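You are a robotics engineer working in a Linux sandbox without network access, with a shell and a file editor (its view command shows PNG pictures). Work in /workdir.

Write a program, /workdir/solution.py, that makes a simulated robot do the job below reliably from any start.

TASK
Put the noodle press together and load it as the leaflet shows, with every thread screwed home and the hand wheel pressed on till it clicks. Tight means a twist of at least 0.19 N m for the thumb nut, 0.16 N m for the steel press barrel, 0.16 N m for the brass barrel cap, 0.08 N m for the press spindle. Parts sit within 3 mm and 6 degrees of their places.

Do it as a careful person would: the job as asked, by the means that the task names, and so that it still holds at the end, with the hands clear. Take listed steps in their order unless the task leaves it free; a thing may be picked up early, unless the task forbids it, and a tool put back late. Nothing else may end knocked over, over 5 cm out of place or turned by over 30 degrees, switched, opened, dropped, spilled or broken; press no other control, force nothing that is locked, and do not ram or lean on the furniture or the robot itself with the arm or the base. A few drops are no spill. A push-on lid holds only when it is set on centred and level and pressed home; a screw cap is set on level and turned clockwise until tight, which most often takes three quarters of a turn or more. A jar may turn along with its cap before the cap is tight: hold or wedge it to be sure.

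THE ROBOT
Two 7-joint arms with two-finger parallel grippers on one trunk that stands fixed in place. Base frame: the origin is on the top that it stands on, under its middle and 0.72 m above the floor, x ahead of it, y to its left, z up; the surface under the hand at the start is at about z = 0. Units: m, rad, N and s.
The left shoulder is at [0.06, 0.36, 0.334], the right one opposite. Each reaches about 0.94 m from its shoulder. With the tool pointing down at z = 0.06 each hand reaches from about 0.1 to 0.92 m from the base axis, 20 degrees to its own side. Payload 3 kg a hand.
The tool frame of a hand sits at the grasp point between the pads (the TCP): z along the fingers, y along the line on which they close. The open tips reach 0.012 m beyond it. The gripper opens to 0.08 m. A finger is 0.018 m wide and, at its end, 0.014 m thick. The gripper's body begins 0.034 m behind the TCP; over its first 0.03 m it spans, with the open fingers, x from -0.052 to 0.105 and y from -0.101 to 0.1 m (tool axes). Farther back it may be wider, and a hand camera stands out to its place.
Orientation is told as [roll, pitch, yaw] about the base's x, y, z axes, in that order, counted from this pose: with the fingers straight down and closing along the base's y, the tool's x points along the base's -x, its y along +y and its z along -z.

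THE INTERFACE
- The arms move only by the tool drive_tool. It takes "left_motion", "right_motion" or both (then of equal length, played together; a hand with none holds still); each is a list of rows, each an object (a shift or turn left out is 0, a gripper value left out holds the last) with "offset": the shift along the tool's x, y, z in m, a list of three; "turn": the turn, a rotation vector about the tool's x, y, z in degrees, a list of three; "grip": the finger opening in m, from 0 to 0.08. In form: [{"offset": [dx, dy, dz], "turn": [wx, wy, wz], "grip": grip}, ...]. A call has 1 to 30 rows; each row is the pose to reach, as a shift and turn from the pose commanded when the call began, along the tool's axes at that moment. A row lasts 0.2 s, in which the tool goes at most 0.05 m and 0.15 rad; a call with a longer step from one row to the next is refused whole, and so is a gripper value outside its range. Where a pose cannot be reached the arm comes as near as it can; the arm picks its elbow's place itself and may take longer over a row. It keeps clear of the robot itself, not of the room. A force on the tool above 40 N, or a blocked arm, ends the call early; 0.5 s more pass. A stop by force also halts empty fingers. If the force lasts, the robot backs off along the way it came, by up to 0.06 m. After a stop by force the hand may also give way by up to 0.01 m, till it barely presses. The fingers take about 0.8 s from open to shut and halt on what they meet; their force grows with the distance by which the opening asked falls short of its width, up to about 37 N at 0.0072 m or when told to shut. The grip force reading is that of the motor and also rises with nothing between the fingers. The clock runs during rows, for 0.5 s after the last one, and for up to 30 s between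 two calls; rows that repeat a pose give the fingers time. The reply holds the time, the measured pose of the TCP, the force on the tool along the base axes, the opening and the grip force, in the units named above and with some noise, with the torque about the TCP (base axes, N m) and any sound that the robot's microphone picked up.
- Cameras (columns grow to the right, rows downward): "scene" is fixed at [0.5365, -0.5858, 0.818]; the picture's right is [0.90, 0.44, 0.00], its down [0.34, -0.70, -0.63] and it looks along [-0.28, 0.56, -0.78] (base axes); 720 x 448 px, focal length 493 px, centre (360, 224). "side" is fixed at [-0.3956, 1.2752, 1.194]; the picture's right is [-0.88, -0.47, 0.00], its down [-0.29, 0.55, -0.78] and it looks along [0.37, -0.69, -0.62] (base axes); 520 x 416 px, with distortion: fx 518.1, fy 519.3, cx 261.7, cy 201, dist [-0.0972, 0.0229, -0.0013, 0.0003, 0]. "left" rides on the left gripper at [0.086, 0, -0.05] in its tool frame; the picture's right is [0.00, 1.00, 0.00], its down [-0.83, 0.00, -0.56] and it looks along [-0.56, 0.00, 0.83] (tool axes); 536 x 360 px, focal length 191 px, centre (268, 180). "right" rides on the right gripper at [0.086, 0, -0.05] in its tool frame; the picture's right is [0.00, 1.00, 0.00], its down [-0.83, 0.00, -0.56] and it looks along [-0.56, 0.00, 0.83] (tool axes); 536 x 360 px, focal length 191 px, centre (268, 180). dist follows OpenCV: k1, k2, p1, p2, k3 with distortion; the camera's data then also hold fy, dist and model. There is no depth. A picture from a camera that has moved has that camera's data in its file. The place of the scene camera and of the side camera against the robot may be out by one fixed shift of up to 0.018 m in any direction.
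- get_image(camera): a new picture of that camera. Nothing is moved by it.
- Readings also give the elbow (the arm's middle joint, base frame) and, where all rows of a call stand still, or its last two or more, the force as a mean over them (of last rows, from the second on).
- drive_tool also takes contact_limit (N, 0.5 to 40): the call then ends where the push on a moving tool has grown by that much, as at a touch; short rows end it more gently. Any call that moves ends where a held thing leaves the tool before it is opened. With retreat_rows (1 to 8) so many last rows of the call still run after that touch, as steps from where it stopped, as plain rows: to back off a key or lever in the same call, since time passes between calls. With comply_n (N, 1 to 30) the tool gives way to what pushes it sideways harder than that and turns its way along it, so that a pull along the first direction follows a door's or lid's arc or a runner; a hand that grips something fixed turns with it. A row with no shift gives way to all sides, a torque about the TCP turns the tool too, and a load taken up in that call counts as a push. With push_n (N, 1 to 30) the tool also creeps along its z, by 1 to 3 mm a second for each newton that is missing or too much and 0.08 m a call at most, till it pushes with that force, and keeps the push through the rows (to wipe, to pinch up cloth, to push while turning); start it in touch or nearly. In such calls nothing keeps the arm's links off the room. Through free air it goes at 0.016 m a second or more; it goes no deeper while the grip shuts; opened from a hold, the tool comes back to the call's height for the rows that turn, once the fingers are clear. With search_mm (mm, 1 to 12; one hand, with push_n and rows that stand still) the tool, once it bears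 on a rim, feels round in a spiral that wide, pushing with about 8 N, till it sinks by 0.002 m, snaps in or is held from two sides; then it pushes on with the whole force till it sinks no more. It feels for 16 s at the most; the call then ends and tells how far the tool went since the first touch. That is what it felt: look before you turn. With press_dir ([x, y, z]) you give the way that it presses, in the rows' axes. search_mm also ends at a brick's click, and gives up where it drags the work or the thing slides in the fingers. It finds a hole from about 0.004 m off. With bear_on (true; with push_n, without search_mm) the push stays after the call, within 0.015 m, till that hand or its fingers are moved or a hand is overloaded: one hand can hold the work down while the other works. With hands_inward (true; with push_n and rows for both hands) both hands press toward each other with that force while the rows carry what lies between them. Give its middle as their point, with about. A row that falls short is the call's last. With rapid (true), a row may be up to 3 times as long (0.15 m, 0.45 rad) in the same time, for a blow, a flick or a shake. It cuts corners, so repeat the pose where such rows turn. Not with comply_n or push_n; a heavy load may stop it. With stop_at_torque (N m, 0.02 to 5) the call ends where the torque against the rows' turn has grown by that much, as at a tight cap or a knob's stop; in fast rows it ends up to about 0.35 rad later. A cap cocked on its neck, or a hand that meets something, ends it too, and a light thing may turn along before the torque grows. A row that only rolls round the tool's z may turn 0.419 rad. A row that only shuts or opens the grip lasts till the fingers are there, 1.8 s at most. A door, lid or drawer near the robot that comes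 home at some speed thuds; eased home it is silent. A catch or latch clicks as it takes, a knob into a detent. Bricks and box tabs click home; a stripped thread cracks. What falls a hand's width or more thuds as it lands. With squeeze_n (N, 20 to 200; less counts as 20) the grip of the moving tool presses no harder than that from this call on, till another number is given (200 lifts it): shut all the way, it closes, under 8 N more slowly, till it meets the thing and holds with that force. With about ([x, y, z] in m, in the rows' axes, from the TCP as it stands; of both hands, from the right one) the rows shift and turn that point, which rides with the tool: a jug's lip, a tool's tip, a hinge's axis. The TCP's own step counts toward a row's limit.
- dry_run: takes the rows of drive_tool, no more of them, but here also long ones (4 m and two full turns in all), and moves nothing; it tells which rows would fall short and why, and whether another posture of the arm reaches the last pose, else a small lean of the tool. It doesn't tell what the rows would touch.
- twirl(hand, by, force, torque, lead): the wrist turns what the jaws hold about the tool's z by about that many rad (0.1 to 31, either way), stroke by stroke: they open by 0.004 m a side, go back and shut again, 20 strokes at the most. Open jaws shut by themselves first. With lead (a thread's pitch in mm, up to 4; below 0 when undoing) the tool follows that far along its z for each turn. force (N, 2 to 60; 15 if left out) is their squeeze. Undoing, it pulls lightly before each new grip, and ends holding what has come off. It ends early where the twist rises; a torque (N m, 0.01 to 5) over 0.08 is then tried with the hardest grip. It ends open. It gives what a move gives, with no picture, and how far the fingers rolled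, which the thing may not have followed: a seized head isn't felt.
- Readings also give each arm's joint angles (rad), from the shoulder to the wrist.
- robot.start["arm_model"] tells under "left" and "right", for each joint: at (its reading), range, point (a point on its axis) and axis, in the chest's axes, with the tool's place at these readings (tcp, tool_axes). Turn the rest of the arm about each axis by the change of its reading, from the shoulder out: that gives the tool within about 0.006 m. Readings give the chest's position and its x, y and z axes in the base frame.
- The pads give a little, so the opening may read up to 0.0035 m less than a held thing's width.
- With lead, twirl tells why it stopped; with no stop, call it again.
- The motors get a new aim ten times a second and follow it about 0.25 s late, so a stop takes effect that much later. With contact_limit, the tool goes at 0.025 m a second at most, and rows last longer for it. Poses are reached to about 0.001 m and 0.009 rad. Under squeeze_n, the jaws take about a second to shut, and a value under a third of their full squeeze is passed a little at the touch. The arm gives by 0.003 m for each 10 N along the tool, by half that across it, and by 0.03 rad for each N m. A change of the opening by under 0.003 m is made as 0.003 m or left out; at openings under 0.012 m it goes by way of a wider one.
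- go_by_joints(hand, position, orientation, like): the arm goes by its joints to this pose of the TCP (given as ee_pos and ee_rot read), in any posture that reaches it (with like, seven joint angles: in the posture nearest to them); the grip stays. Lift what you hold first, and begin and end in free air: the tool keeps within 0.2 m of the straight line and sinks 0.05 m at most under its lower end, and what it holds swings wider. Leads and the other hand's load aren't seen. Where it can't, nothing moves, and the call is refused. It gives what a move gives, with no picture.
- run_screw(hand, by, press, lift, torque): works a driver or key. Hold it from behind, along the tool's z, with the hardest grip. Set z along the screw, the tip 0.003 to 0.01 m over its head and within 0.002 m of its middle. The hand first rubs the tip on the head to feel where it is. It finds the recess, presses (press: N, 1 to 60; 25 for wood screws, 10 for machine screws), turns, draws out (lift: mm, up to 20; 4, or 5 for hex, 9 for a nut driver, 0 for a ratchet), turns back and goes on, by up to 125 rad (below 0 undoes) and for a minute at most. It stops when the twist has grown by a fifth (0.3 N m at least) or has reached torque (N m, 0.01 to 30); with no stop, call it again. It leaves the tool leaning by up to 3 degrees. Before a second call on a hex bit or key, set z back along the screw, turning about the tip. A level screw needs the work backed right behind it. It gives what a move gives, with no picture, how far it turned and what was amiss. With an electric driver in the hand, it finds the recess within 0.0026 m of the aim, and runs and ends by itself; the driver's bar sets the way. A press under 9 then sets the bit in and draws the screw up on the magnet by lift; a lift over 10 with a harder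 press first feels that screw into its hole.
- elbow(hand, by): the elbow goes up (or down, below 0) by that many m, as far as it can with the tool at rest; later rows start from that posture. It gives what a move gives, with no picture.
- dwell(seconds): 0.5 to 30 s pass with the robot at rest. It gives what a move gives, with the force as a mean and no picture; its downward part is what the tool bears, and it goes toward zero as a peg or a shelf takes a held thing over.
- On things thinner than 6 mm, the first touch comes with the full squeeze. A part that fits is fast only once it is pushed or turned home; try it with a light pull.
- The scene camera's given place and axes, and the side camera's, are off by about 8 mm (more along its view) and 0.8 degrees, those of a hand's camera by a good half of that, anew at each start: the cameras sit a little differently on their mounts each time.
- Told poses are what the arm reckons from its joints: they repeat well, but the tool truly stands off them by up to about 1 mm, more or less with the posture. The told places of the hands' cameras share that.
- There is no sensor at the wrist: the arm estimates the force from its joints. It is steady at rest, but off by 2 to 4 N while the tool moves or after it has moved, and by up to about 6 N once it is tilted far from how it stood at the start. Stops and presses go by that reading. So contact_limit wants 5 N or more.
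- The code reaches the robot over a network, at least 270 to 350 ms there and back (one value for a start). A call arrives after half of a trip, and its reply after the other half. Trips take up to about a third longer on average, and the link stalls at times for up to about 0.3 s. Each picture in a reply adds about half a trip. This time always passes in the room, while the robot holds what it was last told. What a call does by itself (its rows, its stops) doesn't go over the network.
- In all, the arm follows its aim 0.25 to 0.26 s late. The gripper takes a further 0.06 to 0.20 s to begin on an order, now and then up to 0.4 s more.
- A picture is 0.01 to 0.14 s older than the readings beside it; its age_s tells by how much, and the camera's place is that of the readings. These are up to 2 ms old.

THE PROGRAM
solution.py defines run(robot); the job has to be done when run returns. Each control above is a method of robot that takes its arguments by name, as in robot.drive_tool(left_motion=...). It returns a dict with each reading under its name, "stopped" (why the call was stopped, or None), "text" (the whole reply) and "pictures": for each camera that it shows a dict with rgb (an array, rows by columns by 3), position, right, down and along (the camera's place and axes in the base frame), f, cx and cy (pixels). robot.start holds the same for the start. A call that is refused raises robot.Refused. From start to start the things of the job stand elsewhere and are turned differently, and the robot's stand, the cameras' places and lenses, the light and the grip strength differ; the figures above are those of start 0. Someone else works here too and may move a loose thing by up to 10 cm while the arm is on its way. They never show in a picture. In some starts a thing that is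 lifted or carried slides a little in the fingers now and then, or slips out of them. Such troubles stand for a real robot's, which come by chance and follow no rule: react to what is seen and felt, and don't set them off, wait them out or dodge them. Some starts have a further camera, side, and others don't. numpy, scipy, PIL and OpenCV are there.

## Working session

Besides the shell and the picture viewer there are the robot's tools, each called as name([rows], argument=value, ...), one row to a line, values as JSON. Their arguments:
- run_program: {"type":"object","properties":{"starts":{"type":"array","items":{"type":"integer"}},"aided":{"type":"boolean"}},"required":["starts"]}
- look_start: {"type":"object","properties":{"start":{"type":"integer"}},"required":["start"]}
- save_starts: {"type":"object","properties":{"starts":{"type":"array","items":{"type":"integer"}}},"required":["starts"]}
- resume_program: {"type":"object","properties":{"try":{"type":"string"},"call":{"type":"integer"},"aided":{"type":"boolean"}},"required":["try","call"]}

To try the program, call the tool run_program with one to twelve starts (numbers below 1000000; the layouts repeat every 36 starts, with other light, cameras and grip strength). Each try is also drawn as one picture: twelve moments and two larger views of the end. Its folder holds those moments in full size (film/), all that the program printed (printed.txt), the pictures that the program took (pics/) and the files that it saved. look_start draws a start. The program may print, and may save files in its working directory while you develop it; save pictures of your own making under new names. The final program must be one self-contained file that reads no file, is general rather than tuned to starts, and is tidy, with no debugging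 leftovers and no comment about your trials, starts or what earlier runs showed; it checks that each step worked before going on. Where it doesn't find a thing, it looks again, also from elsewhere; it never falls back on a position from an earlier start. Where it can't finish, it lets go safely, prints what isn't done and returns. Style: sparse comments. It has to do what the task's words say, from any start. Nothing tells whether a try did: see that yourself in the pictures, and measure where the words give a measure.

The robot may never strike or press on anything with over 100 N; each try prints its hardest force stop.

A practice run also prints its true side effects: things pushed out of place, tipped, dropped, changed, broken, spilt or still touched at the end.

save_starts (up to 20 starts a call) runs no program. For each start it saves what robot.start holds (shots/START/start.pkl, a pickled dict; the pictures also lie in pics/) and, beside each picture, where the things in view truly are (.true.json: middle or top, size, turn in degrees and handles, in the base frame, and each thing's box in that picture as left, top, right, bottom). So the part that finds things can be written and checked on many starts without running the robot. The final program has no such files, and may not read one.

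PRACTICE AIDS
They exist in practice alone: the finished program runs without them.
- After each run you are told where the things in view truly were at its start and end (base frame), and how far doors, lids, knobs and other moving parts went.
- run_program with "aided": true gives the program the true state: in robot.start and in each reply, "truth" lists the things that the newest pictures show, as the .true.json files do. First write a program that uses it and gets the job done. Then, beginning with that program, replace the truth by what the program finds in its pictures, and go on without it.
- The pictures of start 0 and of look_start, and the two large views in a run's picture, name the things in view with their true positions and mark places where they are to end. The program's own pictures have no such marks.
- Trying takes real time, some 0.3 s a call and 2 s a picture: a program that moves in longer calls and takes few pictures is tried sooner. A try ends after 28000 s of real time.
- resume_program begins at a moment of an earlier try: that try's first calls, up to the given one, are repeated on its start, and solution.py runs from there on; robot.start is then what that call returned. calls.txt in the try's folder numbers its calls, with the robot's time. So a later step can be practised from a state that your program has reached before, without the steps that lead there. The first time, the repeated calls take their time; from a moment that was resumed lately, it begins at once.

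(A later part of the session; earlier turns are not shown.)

```bash
cd /workdir && awk '{n=$1+0; if (n>=600) print}' runs/022_start0/log.txt | sed -e 's/  */ /g' | grep -E "grip |feel|!!!|HUNT|hunted|TAKE" | cut -c1-200; sed -n 565,570p runs/022_start0/calls.txt | cut -c1-300
```

```text
 605 1363.8 !!! seal ring: it is not in the fingers
 605 1363.8 HUNT ring p[315.5 48.6 0. ] yaw 75.7 tilt 0.2 TRUE c[ 171. -130. 4.] foot 0 yaw 110.0 tilt 0
 622 1388.0 hunted ring p[ 172.1 -130.1 0. ] yaw 0.0 tilt 0.0 TRUE c[ 171. -130. 4.] foot 0 yaw 110.0 tilt 0
 622 1388.0 TAKE ring p[ 172.1 -130.1 0. ] yaw 0.0 tilt 0.0 TRUE c[ 171. -130. 4.] foot 0 yaw 110.0 tilt 0
 631 1399.3 grip l [ 172.7 -131.3 62.3] [ -1. 1. -149.] F [ 0.4 0.1 -0.2] open 55.1 0N q 
 634 1403.6 grip l [ 172.1 -130. 14. ] [ -0. 0. -150.] F [-1. 0.8 3.6] open 42.3 0N q {'squeeze_n': 200} 
 636 1406.4 !!! seal ring: it is not in the fingers
 636 1406.4 HUNT ring p[ 171.7 -129. 0. ] yaw -0.0 tilt 0.1 TRUE c[ 169. -125. 4.] foot 0 yaw 107.0 tilt 0
 648 1424.2 hunted ring p[ 171. -124.7 0. ] yaw 0.0 tilt 0.0 TRUE c[ 169. -125. 4.] foot 0 yaw 107.0 tilt 0
 648 1424.2 TAKE ring p[ 171. -124.7 0. ] yaw 0.0 tilt 0.0 TRUE c[ 169. -125. 4.] foot 0 yaw 107.0 tilt 0
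 657 1434.8 grip l [ 169.8 -124.5 64.5] [ -0. 0. -151.] F [0.2 0.3 1.2] open 55.1 0N q 
 660 1439.0 grip l [ 170.8 -125.1 14.9] [ 0. -0. -150.] F [ 0.7 -0.1 1. ] open 42.0 0N q {'squeeze_n': 200} 
 662 1441.9 !!! seal ring: it is not in the fingers
 662 1441.9 HUNT ring p[ 170.4 -124.8 0. ] yaw -0.0 tilt 0.5 TRUE c[ 169. -126. 4.] foot 0 yaw 109.0 tilt 0
 679 1468.9 hunted ring p[ 170.6 -126. 0. ] yaw 0.0 tilt 0.0 TRUE c[ 169. -126. 4.] foot 0 yaw 109.0 tilt 0
 679 1468.9 TAKE ring p[ 170.6 -126. 0. ] yaw 0.0 tilt 0.0 TRUE c[ 169. -126. 4.] foot 0 yaw 109.0 tilt 0
 688 1479.3 grip l [ 170.4 -126.7 64.7] [ -0. -0. -120.] F [0.3 0.2 1. ] open 55.1 0N q 
 691 1483.8 grip l [ 170. -126.1 14.9] [ 0. 0. -120.] F [-0.5 -0.5 3.3] open 42.3 1N q {'squeeze_n': 200} 
 693 1486.6 !!! seal ring: it is not in the fingers
 693 1486.6 HUNT ring p[ 170.7 -125. 0. ] yaw -0.0 tilt 0.3 TRUE c[ 171. -127. 4.] foot 0 yaw 114.0 tilt 0
 710 1512.9 hunted ring p[ 171.8 -127. 0. ] yaw 0.0 tilt 0.0 TRUE c[ 171. -127. 4.] foot 0 yaw 114.0 tilt 0
 710 1512.9 TAKE ring p[ 171.8 -127. 0. ] yaw 0.0 tilt 0.0 TRUE c[ 171. -127. 4.] foot 0 yaw 114.0 tilt 0
 719 1523.4 grip l [ 170.7 -127.8 64.2] [ -0. -0. -150.] F [-1.2 -1.3 0.6] open 55.1 0N q 
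 722 1527.8 grip l [ 171. -128.1 15. ] [ 0. -0. -150.] F [0.3 0.3 1.7] open 42.3 1N q {'squeeze_n': 200} 
 724 1531.0 !!! seal ring: it is not in the fingers
 724 1531.0 HUNT ring p[ 171.7 -126.5 0. ] yaw 0.0 tilt 0.1 TRUE c[ 172. -130. 4.] foot 0 yaw 112.0 tilt 0
 741 1558.1 hunted ring p[ 173.4 -129.8 0. ] yaw 0.0 tilt 0.0 TRUE c[ 172. -130. 4.] foot 0 yaw 112.0 tilt 0
 741 1558.1 TAKE ring p[ 173.4 -129.8 0. ] yaw 0.0 tilt 0.0 TRUE c[ 172. -130. 4.] foot 0 yaw 112.0 tilt 0
 750 1568.7 grip l [ 171.7 -130.4 63.4] [ -0. -0. -150.] F [ 0.7 -0.3 0.9] open 55.1 0N q 
 753 1573.0 grip l [ 172.7 -131.1 14.7] [ -0. 0. -150.] F [ 0.3 -0.7 2.5] open 42.0 1N q {'squeeze_n': 200} 
 755 1575.8 !!! seal ring: it is not in the fingers
 755 1575.8 HUNT ring p[ 173.1 -129.7 0. ] yaw 0.0 tilt 0.2 TRUE c[ 173. -131. 4.] foot 0 yaw 108.0 tilt 0
 767 1593.9 hunted ring p[ 174.8 -130.4 0. ] yaw 0.0 tilt 0.0 TRUE c[ 173. -131. 4.] foot 0 yaw 108.0 tilt 0
 767 1593.9 TAKE ring p[ 174.8 -130.4 0. ] yaw 0.0 tilt 0.0 TRUE c[ 173. -131. 4.] foot 0 yaw 108.0 tilt 0
 776 1604.3 grip l [ 173.3 -130.8 63.4] [ 0. 0. -150.] F [0.3 0. 0.5] open 55.1 0N q 
 779 1608.4 grip l [ 173.6 -131. 14.5] [ 0. -0. -150.] F [-0.9 0.4 1.2] open 42.0 0N q {'squeeze_n': 200} 
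 781 1611.8 !!! seal ring: it is not in the fingers
 785 1621.8 !!! not done: seal ring, barrel, dough, piston, barrel cap, spindle, hand wheel
565 1310.5 s drive_tool
566 1312.3 s drive_tool
567 1313.8 s drive_tool
568 1315.3 s drive_tool
569 1315.7 s get_image
570 1316.2 s dry_run
```

```bash
cd /workdir && grep -n "ring" runs/009_start0/printed.txt | head -20; grep -n -B2 -A22 "def ring\|'ring'" dev/x3.py | head -80; cat runs/022_start0/printed.txt | tail -30
```

```text
36:pick ring left cost 0.7 score 0.77 [ 177.8 -137.3    0. ] yaw -90
55:== saved ring call 168 t 636.9
12-        out.append(np.vstack([np.c_[n,(P@n.T).max(0)],[0,0,1,P[:,2].max()]]))
13-    return out
14:GRIP={'dish':(.0275,.003),'leg':(.057,.014),'bridge':(.0145,.064),'nut':(.0145,.026),'die':(.0145,.044),'ring':(.0145,.044),'barrel':(.052,.045),'dough':(.031,.034),'piston':(.0245,.016),'cap':(.0145,.054),'wheel':(.0145,.053)}
15-class Bot:
16-    def __init__(s,robot,state=None):
17-        s.robot=robot; s.last=robot.start; s.arms={h:Arm(s,h) for h in('left','right')}; s.shots=[]; s.n=0
18-        s.lens={h:Lens() for h in s.arms}
19-        s.lens['right'].error=np.array([8.51,.09,.33,10.94,6.39,-8.09,-4.5])/1000; s.lens['left'].error=np.array([.52,3.12,8.63,-.37,-.58,3.92,-4.7])/1000
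20-        st=pickle.load(open('/workdir/shots/0/start.pkl','rb')); s.mount={}
21-        for h in s.arms:
22-            pic=st['pictures'][h]; R=Rotation.from_euler('xyz',st[h+'_ee_rot']).as_matrix()@DOWN
23-            s.mount[h]=R.T@(pic['position']-st[h+'_ee_pos']), R.T@Rotation.from_matrix(np.stack([pic[k] for k in('right','down','along')],1)).as_matrix()
24-        T=lambda n,x,y,z=0,yaw=0: Thing(n,[x,y,z],turn(2,np.radians(yaw)))
25:        s.th={'base':T('base',.316,.0503,0,90),'rack':T('rack',.416,.185,0,-91),'leg':T('leg',.417,.235,.005,-91),'leg2':T('leg',.416,.185,.005,-91),'dish':T('dish',.257,.207),'bridge':T('bridge',.131,.044,0,65),'die':T('die',.132,.192),'ring':T('ring',.177,-.137),'dough':T('dough',.09,-.206),'piston':T('piston',.411,-.071),'nut':T('nut',.377,.338),'nut2':T('nut',.353,.281),'barrel':T('barrel',.35,-.34),'cap':T('cap',.285,-.158),'wheel':T('wheel',.41,-.235),'spindle':Thing('spindle',[.250,.3315,.0052],turn(2,np.radians(168))@turn(1,np.radians(80)))}
26-        lf=prism(np.array([0.63,0.027]),(0.13,0.22),0.245)
27-        s.room=[np.vstack([lf,[-0.74,0,0.67,-0.74*0.495]]),prism(np.array([0.63,0.75]),(0.14,0.3),0.245),prism(np.array([0.357,0.5]),(0.03,0.1),0.09),prism(np.array([-0.03,0]),(0.082,0.03),0.1),prism(np.array([-0.01,0]),0.045,0.055),np.array([[-1,0,0,-0.73]])]
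28-        s.active=None; s.placed=[]
29-        if state:
30-            d=pickle.load(open(state,'rb'))
31-            for k,(p,R) in d['th'].items(): s.th[k].p,s.th[k].R=p,R
32-            s.active=s.arms.get(d['active']); s.placed=d['placed']; s.n=d['n']
33-    def save(s,tag):
34-        pickle.dump(dict(th={k:(t.p,t.R) for k,t in s.th.items()},active=s.active and s.active.side,placed=s.placed,n=s.n),open(f'state_{tag}.pkl','wb')); print('== saved',tag,'call',s.n,'t',s.last['t'])
35-        pickle.dump(s.shots,open('shots.pkl','wb'))
36-    def twin(s,a): return s.arms['left' if a.side=='right' else 'right']
37-    def call(s,name,**k):
38-        try: r=getattr(s.robot,name)(**k)
39-        except s.robot.Refused as e:
40-            s.n+=1; print('   refused',name,np.array(k.get('position',0))*1000,np.round(k.get('like',0),2).tolist(),e); raise
41-        s.n+=1; s.last=r
42-        if extra(r) or r['stopped']: print('   ',name,r['stopped'],extra(r))
43-        return r
44-    def look(s,a,tag):
45-        pic=s.robot.get_image(camera=a.side)['pictures'][a.side]; s.n+=1
46-        s.shots.append(dict(tag=tag,cam=a.side,pic=pic,last={k:v for k,v in s.last.items() if k!='pictures'}))
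47-        return View(pic,s.lens[a.side],s.mount[a.side],a.opening)
497 die: it is not in the fingers
569 seal ring: it is not in the fingers
605 seal ring: it is not in the fingers
636 seal ring: it is not in the fingers
662 seal ring: it is not in the fingers
693 seal ring: it is not in the fingers
724 seal ring: it is not in the fingers
755 seal ring: it is not in the fingers
781 seal ring: it is not in the fingers
785 not done: seal ring, barrel, dough, piston, barrel cap, spindle, hand wheel
t 1622 cpu 51 rss 272
```

```bash
cd /workdir && cat > tmp/lg.sh <<'EOF'
#!/bin/sh
# lg.sh run from to [width] : compact log
awk -v a=$2 -v b=$3 '{ if ($1=="miss") { if (on) printf " |%s", $0 ; next } n=$1+0; on=(n>=a && n<=b); if (on) printf "\n%s", $0 } END {print ""}' /workdir/runs/$1/log.txt | grep -vE "^ +[0-9]+ +[0-9.]+ +(roll|sight) " | sed -e 's/  */ /g' -e 's/\[ /[/g' -e 's/ \]/]/g' -e 's/ q  */ /' -e 's/_newline//' -e 's/-0\. /0 /g' -e 's/\. / /g' -e 's/\.\]/]/g' -e "s/{'contact_limit': /{c/" -e "s/{'squeeze_n': 200}//" -e 's/the force on the tool changed by as much as was asked/TOUCH/' | cut -c1-${4:-200}
EOF
tmp/lg.sh 022_start0 484 499; echo; grep -E "TAKE|!!!|HUNT|FASTEN|twirl|fasten|BUILD" runs/022_start1/log.txt | sed -e 's/  */ /g' | cut -c1-260 | head -40
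```

```text
 484 1193.7 refit 1.04 die p[199.2 92.2 0.7] yaw -104.9 tilt 0.1 TRUE c[198 93 4] foot 0 yaw 78.0 tilt 0 views [94]
 484 1193.7 TAKE die p[199.2 92.2 0.7] yaw -104.9 tilt 0.1 TRUE c[198 93 4] foot 0 yaw 78.0 tilt 0
 486 1193.7 travel r [198 92.6 65.1] [0 0 15] F [0.9 0.2 0.1] open 80.0 0N [1.6 0.3 -0.3 2.5 0.3 0.3 0.8] 
 487 1196.2  r [199 92.9 65.1] [0 0 15] F [-0.1 0.2 -0.6] open 80.0 0N 
 492 1201.5  r [197.7 92.6 66] [0 0 15] F [0 -0.4 0.6] open 80.0 0N | miss [-0.3 0 0.9] 4.1 mrad
 492 1202.6 refit 1.11 die p[198.9 91.9 0.6] yaw -104.9 tilt 0.1 TRUE c[198 93 4] foot 0 yaw 78.0 tilt 0 views [95, 96]
 493 1202.6 grip r [197.7 92.6 65.9] [1 0 15] F [0.4 -0.5 0.4] open 55.1 0N 
 494 1203.8  r [198.3 92.7 34.2] [0 0 15] F [0.9 0.3 0.1] open 55.1 0N | miss [-0.3 0.1 -0.9] 7.5 mrad
 495 1205.0  r [199.1 92.2 15.6] [0 0 15] F [0.6 0.9 1.2] open 55.1 0N {c9} | miss [0.5 -0.4 0.5] 4.1 mrad
 496 1206.8 grip r [198.9 92.2 15.6] [0 0 15] F [0.8 0.4 1.6] open 42.3 36N  
 497 1208.8  r [199 92.2 61] [0 0 15] F [-0.5 -0.3 -0.3] open 15.7 0N stopped in row 4 (right hand): the held thing left the tool; the commanded pose is now the measured one
 497 1210.2 !!! die: it is not in the fingers
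 497 1210.2 HUNT die p[199.1 91.6 0] yaw -104.9 tilt 0.1 TRUE c[199 92 4] foot 0 yaw 79.0 tilt 0
 499 1210.2 travel r [172.5 76.8 239.7] [0 0 28] F [0.4 0.3 -0.1] open 79.8 0N [1.6 -0.2 -0.3 2.5 -0.1 0.8 0.9] 

 77 108.7 === BUILD ('dish', 0) cpu 28
 77 108.7 TAKE dish p[211.9 194. 0. ] yaw 0.0 tilt 0.0 TRUE c[211. 193. 11.] foot 0 yaw 40.0 tilt 0
 131 210.4 === BUILD ('leg', -1) cpu 30
 131 210.4 TAKE leg p[433.2 300.8 5. ] yaw 89.5 tilt 0.0 TRUE c[432. 299. 48.] foot 5 yaw -91.0 tilt 0
 133 216.5 !!! leg: the right arm was held up on its way
 133 216.5 TAKE leg p[433.2 300.8 5. ] yaw 89.5 tilt 0.0 TRUE c[432. 299. 48.] foot 5 yaw -91.0 tilt 0
 190 296.0 === BUILD ('leg', 1) cpu 32
 190 296.0 TAKE leg p[428.8 345.2 5. ] yaw 81.9 tilt 0.0 TRUE c[432. 349. 48.] foot 5 yaw -91.0 tilt 0
 230 359.3 === BUILD ('bridge', 0) cpu 33
 230 359.3 TAKE bridge p[428.6 79.8 0. ] yaw 87.2 tilt 0.0 TRUE c[428. 78. 10.] foot 0 yaw -93.0 tilt 0
 267 408.7 === BUILD ('nut', -1) cpu 35
 267 408.7 TAKE nut p[368.9 319.3 0. ] yaw 0.0 tilt 0.0 TRUE c[368. 317. 8.] foot 0 yaw -101.0 tilt 0
 301 453.6 FASTEN nut p[315.7 31.7 91.3] yaw 59.9 tilt 1.1 TRUE c[315. 32. 99.] foot 91 yaw -41.0 tilt 0 [ 0.8 7.1 18.9]
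 304 457.6 fasten r [314.7 32.4 102.9] [ -1. -0. -45.] F [-1.4 -0.8 -0.5] open 41.9 0N q {'by': 31.0, 'force': 15, 'torque': 0.28, 'lead': 1.25} fingers rolled: 17.802
 312 531.7 FASTEN nut p[315.1 31.7 88.3] yaw 59.9 tilt 1.0 TRUE c[315. 32. 95.] foot 88 yaw 29.0 tilt 0 [ 0.5 4. 18.2]
 315 535.6 fasten r [315.1 32.3 100.2] [ 1. -0. -46.] F [0.1 1.2 0.2] open 40.7 0N q {'by': 26.16617786543487, 'force': 15, 'torque': 0.28, 'lead': 1.25} fingers rolled: 15.708
 323 607.4 FASTEN nut p[315. 31.7 84.9] yaw 59.9 tilt 0.8 TRUE c[315. 32. 92.] foot 85 yaw -150.0 tilt 0 [ 0.9 0.7 13.5]
 326 611.2 fasten r [314.8 31.8 99.7] [ -0. 0. 105.] F [-0.8 -1.2 -0.1] open 39.8 0N q {'by': 9.338731616940667, 'force': 15, 'torque': 0.28, 'lead': 1.25} fingers rolled: 4.538 stopped: the twist at the wrist rose to the torque asked for
 334 663.2 FASTEN nut p[315.1 32.1 84.1] yaw 59.9 tilt 0.9 TRUE c[315. 32. 91.] foot 84 yaw -54.0 tilt 0 [ 1.2 -0.1 16.2]
 337 667.1 fasten r [315. 31.9 99.4] [ 0. 0. -12.] F [-1.2 0.6 0.8] open 40.7 0N q {'by': 6.0, 'force': 15, 'torque': 0.28, 'lead': 1.25} fingers rolled: 5.184 stopped: the twist at the wrist rose to the torque asked for
 345 708.0 === BUILD ('nut', 1) cpu 37
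 345 708.0 TAKE nut p[285.6 329.9 0. ] yaw 0.0 tilt 0.0 TRUE c[285. 328. 8.] foot 0 yaw -116.0 tilt 0
 379 762.5 FASTEN nut p[314.6 168.2 91.4] yaw 45.4 tilt 0.7 TRUE c[315. 168. 99.] foot 91 yaw -72.0 tilt 0 [ 1.1 7.6 11.8]
 382 766.4 fasten r [315.4 168. 103.2] [ 0. 1. -71.] F [ 0.2 -0.1 -0.1] open 40.7 0N q {'by': 31.0, 'force': 15, 'torque': 0.28, 'lead': 1.25} fingers rolled: 17.977
 390 841.1 FASTEN nut p[315.1 167.8 88.1] yaw 45.4 tilt 0.6 TRUE c[315. 168. 95.] foot 88 yaw -24.0 tilt 0 [ 1. 4.2 11. ]
 393 845.1 fasten r [314.5 168.2 100.4] [ -0. 0. -71.] F [-0.1 -0.2 0.5] open 40.7 0N q {'by': 27.173092588583152, 'force': 15, 'torque': 0.28, 'lead': 1.25} fingers rolled: 15.708
 401 917.2 FASTEN nut p[314.8 167.3 84.8] yaw 45.4 tilt 0.8 TRUE c[315. 168. 92.] foot 85 yaw 156.0 tilt 0 [ 0.9 1. 14.4]
 404 921.0 fasten r [314.6 168.4 99.4] [ 0. 0. 80.] F [0.4 0. 0.7] open 40.7 0N q {'by': 11.165452105164963, 'force': 15, 'torque': 0.28, 'lead': 1.25} fingers rolled: 4.451 stopped: the twist at the wrist rose to the torque asked for
 412 977.4 FASTEN nut p[315. 167.8 84. ] yaw 45.4 tilt 1.1 TRUE c[315. 168. 91.] foot 84 yaw -86.0 tilt 0 [ 1.3 0.1 18.4]
 415 981.3 fasten r [314.7 168.3 98. ] [ 0. -0. 69.] F [0.6 0.4 1.2] open 40.5 0N q {'by': 6.456241969735273, 'force': 15, 'torque': 0.28, 'lead': 1.25} fingers rolled: 6.458
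 423 1027.6 FASTEN nut p[314.9 167.9 84.2] yaw 45.4 tilt 0.8 TRUE c[315. 168. 91.] foot 84 yaw -86.0 tilt 0 [ 1.2 0.1 14.3]
 426 1031.5 fasten r [314.6 167.8 99.2] [ 0. 0. 69.] F [ 0.2 -2.6 2.4] open 41.4 0N q {'by': 6.2855275900980265, 'force': 15, 'torque': 0.28, 'lead': 1.25} fingers rolled: 6.283
 434 1075.6 FASTEN nut p[314.9 167.8 84.3] yaw 45.4 tilt 0.8 TRUE c[315. 168. 91.] foot 84 yaw -87.0 tilt 0 [ 1.2 0. 13.9]
 437 1079.4 fasten r [314.9 167.3 99. ] [ 0. 0. 100.] F [ 1.2 -0.5 0.7] open 40.9 0N q {'by': 6.195139365965096, 'force': 15, 'torque': 0.28, 'lead': 1.25} fingers rolled: 5.62 stopped: the twist at the wrist rose to the torque asked for
 445 1137.5 FASTEN nut p[315.1 167.9 84.1] yaw 45.4 tilt 1.0 TRUE c[315. 168. 91.] foot 84 yaw -87.0 tilt 0 [ 1.2 0.1 17. ]
 448 1141.4 fasten r [315.4 167.7 99. ] [ 0. 0. 98.] F [-0.6 -0.3 0.9] open 41.4 0N q {'by': 6.32678902330492, 'force': 15, 'torque': 0.28, 'lead': 1.25} fingers rolled: 6.318
 456 1184.6 FASTEN nut p[314.9 167.6 84.2] yaw 45.4 tilt 0.8 TRUE c[315. 168. 91.] foot 84 yaw -87.0 tilt 0 [ 1.1 0.2 13.7]
 459 1188.4 fasten r [314.3 168.1 99.4] [ 0. 0. 65.] F [ 0.1 -1.2 0.4] open 41.4 0N q {'by': 6.855703509621352, 'force': 15, 'torque': 0.28, 'lead': 1.25} fingers rolled: 6.859
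 467 1231.9 FASTEN nut p[314.9 167.6 84. ] yaw 45.4 tilt 0.7 TRUE c[315. 168. 91.] foot 84 yaw -88.0 tilt 0 [ 1. 0.1 11.5]
 470 1235.8 fasten r [314.6 168. 99.4] [ 0. 0. 66.] F [ 0.6 -0.7 -0.1] open 41.2 0N q {'by': 6.589357586214909, 'force': 15, 'torque': 0.28, 'lead': 1.25} fingers rolled: 4.119 stopped: the twist at the wrist rose to the torque asked for
```

```bash
cd /workdir && tmp/lg.sh 022_start1 131 134 260; grep -E "TAKE|!!!|HUNT|hunted|BUILD|feel|took" runs/022_start4/log.txt | sed -e 's/  */ /g' | cut -c1-200 | head -50
```

```text
 131 209.4  r [283.4 65.8 91.2] [-10 0 135] F [0.7 -0.3 1] open 30.1 0N | miss [0.2 -0.6 0.5] 5.8 mrad
 131 210.4 refit 0.93 base p[315.3 98.3 -0.1] yaw 89.9 tilt 0.0 views [26, 27]
 131 210.4 refit 1.10 dish p[315.9 99.3 9.8] yaw -15.1 tilt 0.0 TRUE c[316 99 21] foot 10 yaw 26.0 tilt 0 views [26, 27]
 131 210.4 === BUILD ('leg', -1) cpu 30
 131 210.4 TAKE leg p[433.2 300.8 5] yaw 89.5 tilt 0.0 TRUE c[432 299 48] foot 5 yaw -91.0 tilt 0
 133 210.4 travel r [466.8 -590.3 255.6] [-2 1 21] F [-0.7 -1.6 -0.7] open 30.1 0N [-0.3 -0.1 -0.3 2.5 -0.1 0.8 -0.8] 
 133 216.5 !!! leg: the right arm was held up on its way
 133 216.5 TAKE leg p[433.2 300.8 5] yaw 89.5 tilt 0.0 TRUE c[432 299 48] foot 5 yaw -91.0 tilt 0
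 76 107.8 === BUILD ('dish', 0) cpu 28
 76 107.8 TAKE dish p[160.6 87.9 0. ] yaw 0.0 tilt 0.0 TRUE c[161. 87. 11.] foot 0 yaw -47.0 tilt 0
 115 190.6 feel 1.00 moved [0. 0. 0.] [0. 0. 0.] dish p[159.5 88.9 44. ] yaw -0.0 tilt 0.6 TRUE c[162. 87. 50.] foot 32 yaw -47.0 tilt 8 view 24
 115 190.6 took with left goal [315.5 0.9 10. ] hold [ -0.8 -32.5 38.5]
 121 196.9 feel 1.00 moved [0. 0. 0.] [0. 0. 0.] dish p[315.3 0.9 43.5] yaw 15.1 tilt 0.1 TRUE c[318. -1. 49.] foot 32 yaw -32.0 tilt 7 view 25
 162 252.2 === BUILD ('leg', -1) cpu 30
 162 252.2 TAKE leg p[423.9 220.8 5. ] yaw 93.2 tilt 0.0 TRUE c[423. 217. 48.] foot 5 yaw -88.0 tilt 0
 177 271.7 feel 0.67 moved [-2.1 0. -0.4] [ 0. 0.2 -0. ] leg p[421.7 215.6 50. ] yaw 91.1 tilt 0.2 TRUE c[423. 217. 93.] foot 50 yaw -89.0 tilt 0 view 30
 177 271.7 took with left goal [316.9 -67.3 9.7] hold [-2.3 0. 57. ]
 185 284.0 feel 1.06 moved [ 0. -0. -0.] [0. 0. 0.] leg p[318. -67.5 59.9] yaw 1.3 tilt 0.1 TRUE c[321. -69. 102.] foot 59 yaw -179.0 tilt 1 view 31
 211 321.9 === BUILD ('leg', 1) cpu 31
 211 321.9 TAKE leg p[420.8 270.2 5. ] yaw 88.1 tilt 0.0 TRUE c[421. 267. 48.] foot 5 yaw -88.0 tilt 0
 249 379.2 feel 0.63 moved [-0. 0.1 -0. ] [-0. 0. 0.] leg p[422.9 267.8 49.1] yaw 91.2 tilt 0.1 TRUE c[422. 267. 93.] foot 50 yaw -94.0 tilt 0 view 42
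 249 379.2 took with right goal [314. 68.8 10. ] hold [ 2.1 0.1 56.2]
 257 390.1 feel 0.57 moved [-0. 0. -0.] [-0. 0. -0.] leg p[314.2 68.5 60.3] yaw 90.2 tilt 0.2 TRUE c[314. 68. 104.] foot 61 yaw -95.0 tilt 0 view 43
 303 452.9 !!! leg: it would not go in
 311 462.3 feel 0.79 moved [-0.2 0. -2. ] [ 0. 0.2 -0. ] leg p[314.4 68.4 62.1] yaw 90.1 tilt 0.0 TRUE c[313. 67. 105.] foot 61 yaw -95.0 tilt 3 view 45
 357 522.1 !!! leg: it would not go in
 365 531.3 feel 0.57 moved [0. 0. 0.] [ 0. -0. -0.] leg p[313.8 68.9 60.4] yaw 90.1 tilt 0.2 TRUE c[313. 67. 102.] foot 59 yaw -95.0 tilt 5 view 47
 411 592.6 !!! leg: it would not go in
 419 601.6 feel 0.29 moved [-0. 0. -0.] [-0. 0. 0.] leg p[314.4 69.1 60.1] yaw 90.4 tilt 0.2 TRUE c[313. 66. 104.] foot 60 yaw -95.0 tilt 7 view 49
 465 664.1 !!! leg: it would not go in
 473 673.1 feel 0.51 moved [ 2. 0.1 -4.4] [ 0. -0.2 -0. ] leg p[314. 65.9 64.4] yaw 90.4 tilt 0.1 TRUE c[314. 66. 105.] foot 62 yaw -95.0 tilt 9 view 51
 519 730.9 !!! leg: it would not go in
 527 739.8 feel 0.39 moved [-0. 0.1 -0. ] [-0. 0. -0.] leg p[313.9 68.8 59.6] yaw 90.2 tilt 0.1 TRUE c[314. 69. 101.] foot 57 yaw -95.0 tilt 11 view 53
 573 798.5 !!! leg: it would not go in
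 581 807.6 feel 0.65 moved [0. 0.1 0. ] [ 0. -0. 0.] leg p[315.2 68.4 60.2] yaw 90.1 tilt 0.2 TRUE c[315. 67. 101.] foot 58 yaw -95.0 tilt 11 view 55
 627 866.6 !!! leg: it would not go in
 635 875.6 feel 0.62 moved [ 0. 0. -0.] [ 0. 0. -0.] leg p[314.2 69.2 59.5] yaw 90.6 tilt 0.3 TRUE c[314. 67. 101.] foot 58 yaw -94.0 tilt 12 view 57
 681 934.6 !!! leg: it would not go in
 686 939.2 feel 0.73 moved [-0. 0. 0.] [0. 0. 0.] leg p[200.9 1.3 40.5] yaw 89.9 tilt 0.4 TRUE c[200. 0. 82.] foot 38 yaw -96.0 tilt 13 view 59
 701 963.0 !!! not done: leg, bridge, thumb nut, thumb nut, die, seal ring, barrel, dough, piston, barrel cap, spindle, hand wheel
```

```bash
cd /workdir && tmp/lg.sh 022_start4 211 268 190 | grep -v "travel"
```

```text
 211 320.8  l [316.6 -68.6 121.7] [0 0 -180] F [0.6 0.6 0.5] open 80.1 0N | miss [0.1 -0.9 0] 5.7 mrad
 211 321.9 refit 1.14 base p[314.1 0.8 -0] yaw 90.1 tilt 0.0 views [33, 34]
 211 321.9 refit 0.96 leg p[314.1 -68.1 9.4] yaw -0.9 tilt 0.5 TRUE c[315 -68 53] foot 10 yaw -180.0 tilt 0 views [33, 34]
 211 321.9 === BUILD ('leg', 1) cpu 31
 211 321.9 TAKE leg p[420.8 270.2 5] yaw 88.1 tilt 0.0 TRUE c[421 267 48] foot 5 yaw -88.0 tilt 0
 218 336.8  r [314.3 1 149.3] [0 0 120] F [1.5 -1.2 -1.2] open 80.1 0N | miss [0.8 0.6 -0.7] 9.6 mrad
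 219 337.9  r [314.2 0.9 149.4] [0 0 120] F [1.5 -1.4 -1.2] open 80.1 0N 
 227 349.3  r [314.6 1 149.2] [1 0 120] F [0.7 -0.1 -0.1] open 80.1 0N | miss [0.3 0 -0.1] 4.1 mrad
 228 350.4  r [313.1 0.6 74.9] [0 0 120] F [0.8 -0.1 -0.2] open 80.1 0N | miss [-0.4 0.2 -0.1] 4.7 mrad
 229 351.9  r [313.4 0.4 74.9] [0 0 120] F [1 -0.1 0] open 80.1 0N 
 234 358.3  r [313.4 0.6 74.6] [0 0 120] F [0.5 1.2 -0.6] open 80.1 0N | miss [0.3 0 -0.3] 4.1 mrad
 234 359.4 tuned right [0.3 0.3 0.4 5.9 -2.1 -4.4] base p[316 0.6 -1.3] yaw 90.5 tilt 0.0
 238 364.0  r [419.8 269.7 111.5] [0 0 88] F [1.2 -1.1 -0.6] open 80.1 0N 
 243 370.6  r [420.9 269.4 112.2] [0 0 88] F [2 0.3 -0.9] open 80.1 0N | miss [0.6 -0.4 0.6] 7.0 mrad
 243 371.7 refit 0.90 leg p[421.7 267.8 4.5] yaw 91.1 tilt 0.0 TRUE c[421 267 48] foot 5 yaw -88.0 tilt 0 views [40, 41]
 244 371.7 grip r [420.4 269.6 111.9] [0 0 88] F [1.4 0.5 -1] open 25.2 0N 
 245 373.4  r [421.9 269.9 82] [0 0 86] F [1.7 -0.9 -0.4] open 25.2 0N | miss [-0.5 0.2 0.5] 3.4 mrad
 246 374.4  r [422.6 269.3 60.5] [0 0 86] F [2.2 -1.4 -0.2] open 25.2 0N {c9} | miss [0.2 -0.4 -1] 1.8 mrad
 247 376.3 grip r [422.6 269.4 60.8] [0 0 86] F [2.5 -1.2 0.2] open 14.0 30N  
 248 377.6  r [422.5 269.6 105.1] [0 0 86] F [0.1 0.1 -3.5] open 14.0 30N | miss [-0.1 0.2 -0.7] 0.0 mrad
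 249 379.2 feel 0.63 moved [0 0.1 -0] [0 0 0] leg p[422.9 267.8 49.1] yaw 91.2 tilt 0.1 TRUE c[422 267 93] foot 50 yaw -94.0 tilt 0 view 42
 249 379.2 took with right goal [314 68.8 10] hold [2.1 0.1 56.2]
 252 382.4  r [314.1 70.5 116.4] [0 0 85] F [2.7 -0.2 -1] open 14.0 30N 
 257 389.1  r [314.4 70.4 116.4] [0 0 85] F [0.2 -0.5 -0.9] open 14.0 30N | miss [0.3 -0.1 0.2] 10.8 mrad
 257 390.1 feel 0.57 moved [0 0 -0] [0 0 -0] leg p[314.2 68.5 60.3] yaw 90.2 tilt 0.2 TRUE c[314 68 104] foot 61 yaw -95.0 tilt 0 view 43
 257 390.1 refit 1.21 base p[316.3 0.6 -1.3] yaw 90.5 tilt 0.0 views [43, 44]
 258 390.1  r [314.4 70.6 87.4] [0 0 85] F [0.9 -0.3 -0.6] open 14.0 30N | miss [-0.9 0.4 -0.6] 4.1 mrad
 259 391.9  r [315.2 70.6 83.3] [0 0 85] F [0.7 -0.5 0.4] open 14.0 29N {c6} stopped in row 5 (right hand): TOUCH; the commanded pose now lies on the row's line, as far along as the tool got
 260 393.7  r [315.1 70.3 87.8] [0 0 84] F [1.9 -0.2 -3] open 14.0 30N | miss [-0.1 -0.3 -0.2] 11.7 mrad
 261 394.8  r [315.2 71.5 88.6] [0 -1 85] F [1.8 -1.1 -3.4] open 14.0 30N | miss [-0.2 0.3 0.6] 7.9 mrad
 262 396.2  r [315.5 70.9 84.4] [0 0 85] F [1.9 -0.9 -0.3] open 14.0 30N {c6} stopped in row 4 (right hand): TOUCH; the commanded pose now lies on the row's line, as far along as the tool go
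 263 397.8  r [315.1 71.4 88.3] [0 0 85] F [1.5 -0.2 -2.4] open 14.0 30N | miss [-0.4 0.5 0.3] 3.6 mrad
 264 398.9  r [315 69.5 88.1] [0 0 85] F [1.1 0.5 -1.9] open 14.0 30N | miss [-0.2 0.3 0.1] 3.6 mrad
 265 400.1  r [315.1 70.1 83.5] [0 0 85] F [1.2 2.2 0.9] open 14.0 30N {c6} stopped in row 5 (right hand): TOUCH; the commanded pose now lies on the row's line, as far along as the tool got 
 266 402.0  r [315.9 68.4 87.7] [0 0 85] F [0.4 -0.1 -2.4] open 14.0 30N | miss [0.8 -1.7 -0.3] 8.3 mrad
 267 403.0  r [313.9 70.9 88.4] [0 0 84] F [1.1 -0.7 -1.9] open 14.0 30N | miss [-0.4 0.6 0.4] 6.7 mrad
 268 404.3  r [314.9 70.7 83.7] [-1 0 84] F [3.1 -1.1 1.3] open 14.0 30N {c6} stopped in row 5 (right hand): TOUCH; the commanded pose now lies on the row's line, as far along as the tool go
```

```bash
cd /workdir && for s in 21 26 30; do echo == $s; grep -E "TAKE|!!!|HUNT|hunted|BUILD|feel|left the tool|thud" runs/022_start$s/log.txt | sed -e 's/  */ /g' -e 's/\[ /[/g' | cut -c1-175 | awk 'NR<=34'; done
```

```text
== 21
 76 102.6 === BUILD ('dish', 0) cpu 27
 76 102.6 TAKE dish p[300.6 159.3 0. ] yaw 0.0 tilt 0.0 TRUE c[302. 159. 11.] foot 0 yaw 171.0 tilt 0
 113 180.1 feel 1.00 moved [0. 0. 0.] [0. 0. 0.] dish p[301.6 157.9 43. ] yaw -0.1 tilt 0.3 TRUE c[299. 157. 50.] foot 32 yaw 172.0 tilt 7 view 24
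 120 192.9 feel 1.00 moved [0. 0. 0.] [0. 0. 0.] dish p[314.6 0.3 43.1] yaw 165.4 tilt 0.2 TRUE c[317. 0. 50.] foot 31 yaw -22.0 tilt 7 view 25
 143 224.4 === BUILD ('leg', -1) cpu 30
 143 224.4 TAKE leg p[410.1 192.6 5. ] yaw 85.9 tilt 0.0 TRUE c[415. 200. 48.] foot 5 yaw -90.0 tilt 0
 153 237.2 !!! leg: it was not where it had been
 153 237.2 HUNT leg p[410.1 192.6 5. ] yaw 85.9 tilt 0.0 TRUE c[415. 200. 48.] foot 5 yaw -90.0 tilt 0
 170 257.8 hunted leg p[415.6 249.8 5. ] yaw 89.5 tilt 0.0 TRUE c[415. 250. 48.] foot 5 yaw -90.0 tilt 0
 170 257.8 TAKE leg p[415.6 249.8 5. ] yaw 89.5 tilt 0.0 TRUE c[415. 250. 48.] foot 5 yaw -90.0 tilt 0
 185 280.8 feel 0.84 moved [-0. -0.1 -0. ] [0. -0. -0.] leg p[415.6 249.7 49.1] yaw 89.9 tilt 0.0 TRUE c[415. 250. 93.] foot 50 yaw -90.0 tilt 0 view 36
 194 293.0 feel 1.01 moved [-0. 0. -0.] [-0. 0. -0.] leg p[315. -67.8 58.1] yaw 89.9 tilt 0.1 TRUE c[314. -68. 103.] foot 60 yaw -90.0 tilt 0 view 37
 205 309.4 === BUILD ('leg', 1) cpu 32
 205 309.4 TAKE leg p[415.2 199.8 5. ] yaw 89.5 tilt 0.0 TRUE c[415. 200. 48.] foot 5 yaw -90.0 tilt 0
 219 327.1 feel 0.88 moved [-1.7 -0.1 2.1] [0. 0.5 0. ] leg p[415.7 200.2 47.7] yaw 90.0 tilt 0.9 TRUE c[415. 199. 93.] foot 50 yaw -90.0 tilt 1 view 43
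 227 337.4 feel 1.10 moved [0. -0.1 0. ] [0. 0. -0.] leg p[315.3 68.4 58.8] yaw 89.9 tilt 0.1 TRUE c[314. 66. 103.] foot 60 yaw -90.0 tilt 0 view 44
 238 354.1 === BUILD ('bridge', 0) cpu 33
 238 354.1 TAKE bridge p[426.4 19.7 0. ] yaw 71.1 tilt 0.0 TRUE c[426. 20. 10.] foot 0 yaw -109.0 tilt 0
 254 374.5 feel 0.61 moved [-0.1 -0.1 0. ] [-0. -0. -0.2] bridge p[426.6 19.5 46.2] yaw 71.3 tilt 0.0 TRUE c[426. 20. 56.] foot 46 yaw -109.0 tilt 0 view 50
 264 386.3 feel 0.61 moved [-0.1 0. 0. ] [0. -0. 0.] bridge p[314.8 0.9 125.5] yaw 89.6 tilt 0.4 TRUE c[315. 0. 135.] foot 125 yaw -90.0 tilt 0 view 51
 275 403.1 === BUILD ('nut', -1) cpu 34
 275 403.1 TAKE nut p[135.4 51. 0. ] yaw 0.0 tilt 0.0 TRUE c[135. 50. 8.] foot 0 yaw 157.0 tilt 0
 292 425.5 feel 0.46 moved [0.1 -0. 0.1] [0. -0. -0.] nut p[136.8 50. 45.2] yaw 0.0 tilt 0.1 TRUE c[136. 50. 52.] foot 45 yaw 157.0 tilt 0 view 57
 302 440.4 feel 0.80 moved [0. -0. 0.1] [0. -0. -0.] nut p[314.9 -68.2 125.3] yaw -105.2 tilt 0.1 TRUE c[314. -68. 131.] foot 124 yaw 47.0 tilt 0 view 58
 357 713.9 === BUILD ('nut', 1) cpu 36
 357 713.9 TAKE nut p[311.5 243.6 0. ] yaw 0.0 tilt 0.0 TRUE c[310. 244. 8.] foot 0 yaw -32.0 tilt 0
 372 733.2 feel 0.75 moved [-0. -0. -0.1] [-0. 0. -0.] nut p[310.5 243.7 44.4] yaw 0.0 tilt 0.1 TRUE c[310. 244. 52.] foot 45 yaw -32.0 tilt 0 view 72
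 374 733.2 travel r [318.2 113.8 124.8] [-1. 0. 102.] F [-1.1 0.5 -0.5] open 0.0 27N q [0.6 0.3 0.5 2.3 -0.3 0.6 -0.5] heard: thud stopped in row 6 (right hand): the held thin
 374 736.0 !!! thumb nut: it is not in the fingers
 374 736.0 HUNT nut p[318.9 114.6 0. ] yaw 0.0 tilt 0.1 TRUE c[401. 104. 11.] foot -1 yaw 172.0 tilt 165
 390 756.6 hunted nut p[399.6 103.6 0. ] yaw 0.0 tilt 0.0 TRUE c[400. 104. 8.] foot 0 yaw 172.0 tilt 180
 390 756.6 TAKE nut p[399.6 103.6 0. ] yaw 0.0 tilt 0.0 TRUE c[400. 104. 8.] foot 0 yaw 172.0 tilt 180
 402 775.3 feel 0.37 moved [3.8 -0.1 -2.4] [-0. -0.4 -0. ] nut p[398.3 99.4 47. ] yaw -0.0 tilt 0.4 TRUE c[399. 105. 52.] foot 45 yaw 172.0 tilt 180 view 78
 411 786.3 feel 0.48 moved [0. -0. 0.] [0. 0. -0.] nut p[315.1 68.3 125.7] yaw -0.1 tilt 0.3 TRUE c[316. 73. 131.] foot 123 yaw 172.0 tilt 179 view 79
== 26
 76 111.0 === BUILD ('dish', 0) cpu 28
 76 111.0 TAKE dish p[309.6 220.7 0. ] yaw 0.0 tilt 0.0 TRUE c[309. 220. 11.] foot 0 yaw -79.0 tilt 0
 113 192.6 feel 1.00 moved [0. 0. 0.] [0. 0. 0.] dish p[309.1 218.7 43.7] yaw 0.1 tilt 0.3 TRUE c[308. 220. 51.] foot 32 yaw -77.0 tilt 7 view 24
 120 206.1 feel 1.00 moved [0. 0. 0.] [0. 0. 0.] dish p[315.6 0.3 42.4] yaw 164.7 tilt 0.2 TRUE c[316. 0. 49.] foot 30 yaw 87.0 tilt 7 view 25
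 131 222.5 === BUILD ('leg', -1) cpu 30
 131 222.5 TAKE leg p[431.9 231.6 5. ] yaw 118.5 tilt 0.0 TRUE c[435. 237. 48.] foot 5 yaw -67.0 tilt 0
 147 244.8 feel 0.53 moved [0. -0. 0.] [0. -0. -0.] leg p[435.4 235.4 49.1] yaw 115.6 tilt 0.0 TRUE c[436. 236. 92.] foot 49 yaw -65.0 tilt 0 view 30
 155 256.9 feel 1.21 moved [-0. -0.1 -0. ] [0. -0. -0.] leg p[315. -68.3 61.2] yaw 89.8 tilt 0.2 TRUE c[315. -68. 104.] foot 61 yaw -90.0 tilt 0 view 31
 166 274.7 === BUILD ('leg', 1) cpu 31
 166 274.7 TAKE leg p[416.4 283.6 5. ] yaw 113.3 tilt 0.0 TRUE c[416. 283. 48.] foot 5 yaw -67.0 tilt 0
 181 296.7 feel 0.96 moved [-0.4 -0.1 -1.3] [0. 0.3 -0. ] leg p[415.9 282.1 50.6] yaw 112.9 tilt 0.3 TRUE c[416. 282. 93.] foot 50 yaw -67.0 tilt 0 view 37
 189 307.6 feel 1.04 moved [0. -0. 0.] [0. -0. 0.] leg p[316. 66.9 60.8] yaw 90.2 tilt 0.3 TRUE c[317. 68. 103.] foot 60 yaw -90.0 tilt 1 view 38
 200 325.1 === BUILD ('bridge', 0) cpu 32
 200 325.1 TAKE bridge p[423.5 -7.3 0. ] yaw 91.9 tilt 0.0 TRUE c[423. -6. 10.] foot 0 yaw -88.0 tilt 0
 216 346.9 feel 0.74 moved [-0.1 -0.1 -0. ] [0. -0. -0.2] bridge p[424.1 -7.3 46.1] yaw 92.1 tilt 0.1 TRUE c[424. -6. 55.] foot 45 yaw -88.0 tilt 0 view 44
 226 360.0 feel 0.90 moved [-0.1 -0.1 -0.1] [-0. -0.1 0. ] bridge p[314.4 -0.3 125.7] yaw 88.9 tilt 0.5 TRUE c[315. 0. 135.] foot 125 yaw -91.0 tilt 1 view 45
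 237 377.4 === BUILD ('nut', -1) cpu 33
 237 377.4 TAKE nut p[206.1 -47.9 0. ] yaw 0.0 tilt 0.0 TRUE c[206. -47. 8.] foot 0 yaw -78.0 tilt 0
 252 396.3 feel 1.00 moved [1.9 -0. -2. ] [-0. -0.5 -0. ] nut p[204.5 -49.9 46.5] yaw 0.0 tilt 0.5 TRUE c[206. -48. 52.] foot 45 yaw -77.0 tilt 0 view 51
 262 410.5 feel 0.95 moved [-5.7 0. 3.8] [-0. -0.8 -0. ] nut p[314.4 -62.6 122. ] yaw 59.7 tilt 0.9 TRUE c[314. -66. 131.] foot 124 yaw -18.0 tilt 0 view 52
 265 414.4 grip r [314.9 -71.7 110.6] [0. 1. 89.] F [-1.1 0.2 -2. ] open 36.9 0N q heard: thud
 273 426.9 HUNT nut p[315. -69.4 81.3] yaw 59.6 tilt 0.4 TRUE c[121. -188. 14.] foot -5 yaw 5.0 tilt 90
 362 555.5 !!! thumb nut: it is nowhere to be seen
 362 555.5 HUNT nut p[315. -69.4 -9000. ] yaw 59.6 tilt 0.4 TRUE c[77. 132. 8.] foot 0 yaw -19.0 tilt 0
 434 657.6 !!! thumb nut: it is nowhere to be seen
 434 657.6 HUNT nut p[315. -69.4 -9000. ] yaw 59.6 tilt 0.4 TRUE c[77. 132. 8.] foot 0 yaw -19.0 tilt 0
 506 757.3 !!! thumb nut: it is nowhere to be seen
 506 757.3 HUNT nut p[315. -69.4 -9000. ] yaw 59.6 tilt 0.4 TRUE c[77. 132. 8.] foot 0 yaw -19.0 tilt 0
 578 858.4 !!! thumb nut: it is nowhere to be seen
 578 858.4 HUNT nut p[315. -69.4 -9000. ] yaw 59.6 tilt 0.4 TRUE c[77. 132. 8.] foot 0 yaw -19.0 tilt 0
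 650 961.1 !!! thumb nut: it is nowhere to be seen
 650 961.1 HUNT nut p[315. -69.4 -9000. ] yaw 59.6 tilt 0.4 TRUE c[77. 132. 8.] foot 0 yaw -19.0 tilt 0
 722 1064.7 !!! thumb nut: it is nowhere to be seen
 722 1064.7 HUNT nut p[315. -69.4 -9000. ] yaw 59.6 tilt 0.4 TRUE c[77. 132. 8.] foot 0 yaw -19.0 tilt 0
== 30
 76 101.2 === BUILD ('dish', 0) cpu 28
 76 101.2 TAKE dish p[283.9 201.9 0. ] yaw 0.0 tilt 0.0 TRUE c[285. 203. 11.] foot 0 yaw -113.0 tilt 0
 113 180.4 feel 1.00 moved [0. 0. 0.] [0. 0. 0.] dish p[285.1 202. 43.3] yaw -0.1 tilt 0.5 TRUE c[282. 198. 43.] foot 19 yaw -112.0 tilt 16 view 24
 119 186.7 feel 1.00 moved [0. 0. 0.] [0. 0. 0.] dish p[314.8 -0.1 43.1] yaw -14.7 tilt 0.1 TRUE c[310. -4. 43.] foot 18 yaw -126.0 tilt 16 view 25
 138 211.1 _newline r [286.5 -34.4 41.6] [-9. 0. 135.] F [-2.5 -0.5 1.4] open 0.0 34N q stopped in row 2 (right hand): the held thing left the tool; the commanded pose is now 
 138 212.2 !!! catch dish: it is not in the fingers
 138 212.2 HUNT dish p[317.9 -3.6 0. ] yaw -14.7 tilt 0.1 TRUE c[322. 11. 25.] foot 8 yaw -122.0 tilt 8
 228 337.7 !!! catch dish: it is nowhere to be seen
 228 337.7 HUNT dish p[317.9 -3.6 -9000. ] yaw -14.7 tilt 0.1 TRUE c[322. 11. 25.] foot 8 yaw -122.0 tilt 8
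 300 434.2 !!! catch dish: it is nowhere to be seen
 300 434.2 HUNT dish p[317.9 -3.6 -9000. ] yaw -14.7 tilt 0.1 TRUE c[322. 11. 25.] foot 8 yaw -122.0 tilt 8
 372 528.9 !!! catch dish: it is nowhere to be seen
 372 528.9 HUNT dish p[317.9 -3.6 -9000. ] yaw -14.7 tilt 0.1 TRUE c[322. 11. 25.] foot 8 yaw -122.0 tilt 8
 444 624.4 !!! catch dish: it is nowhere to be seen
 444 624.4 HUNT dish p[317.9 -3.6 -9000. ] yaw -14.7 tilt 0.1 TRUE c[322. 11. 25.] foot 8 yaw -122.0 tilt 8
 516 723.3 !!! catch dish: it is nowhere to be seen
 516 723.3 HUNT dish p[317.9 -3.6 -9000. ] yaw -14.7 tilt 0.1 TRUE c[322. 11. 25.] foot 8 yaw -122.0 tilt 8
 588 819.2 !!! catch dish: it is nowhere to be seen
 588 819.2 HUNT dish p[317.9 -3.6 -9000. ] yaw -14.7 tilt 0.1 TRUE c[322. 11. 25.] foot 8 yaw -122.0 tilt 8
 660 915.9 !!! catch dish: it is nowhere to be seen
 662 920.1 !!! not done: catch dish, leg, leg, bridge, thumb nut, thumb nut, die, seal ring, barrel, dough, piston, barrel cap, spindle, hand wheel
```

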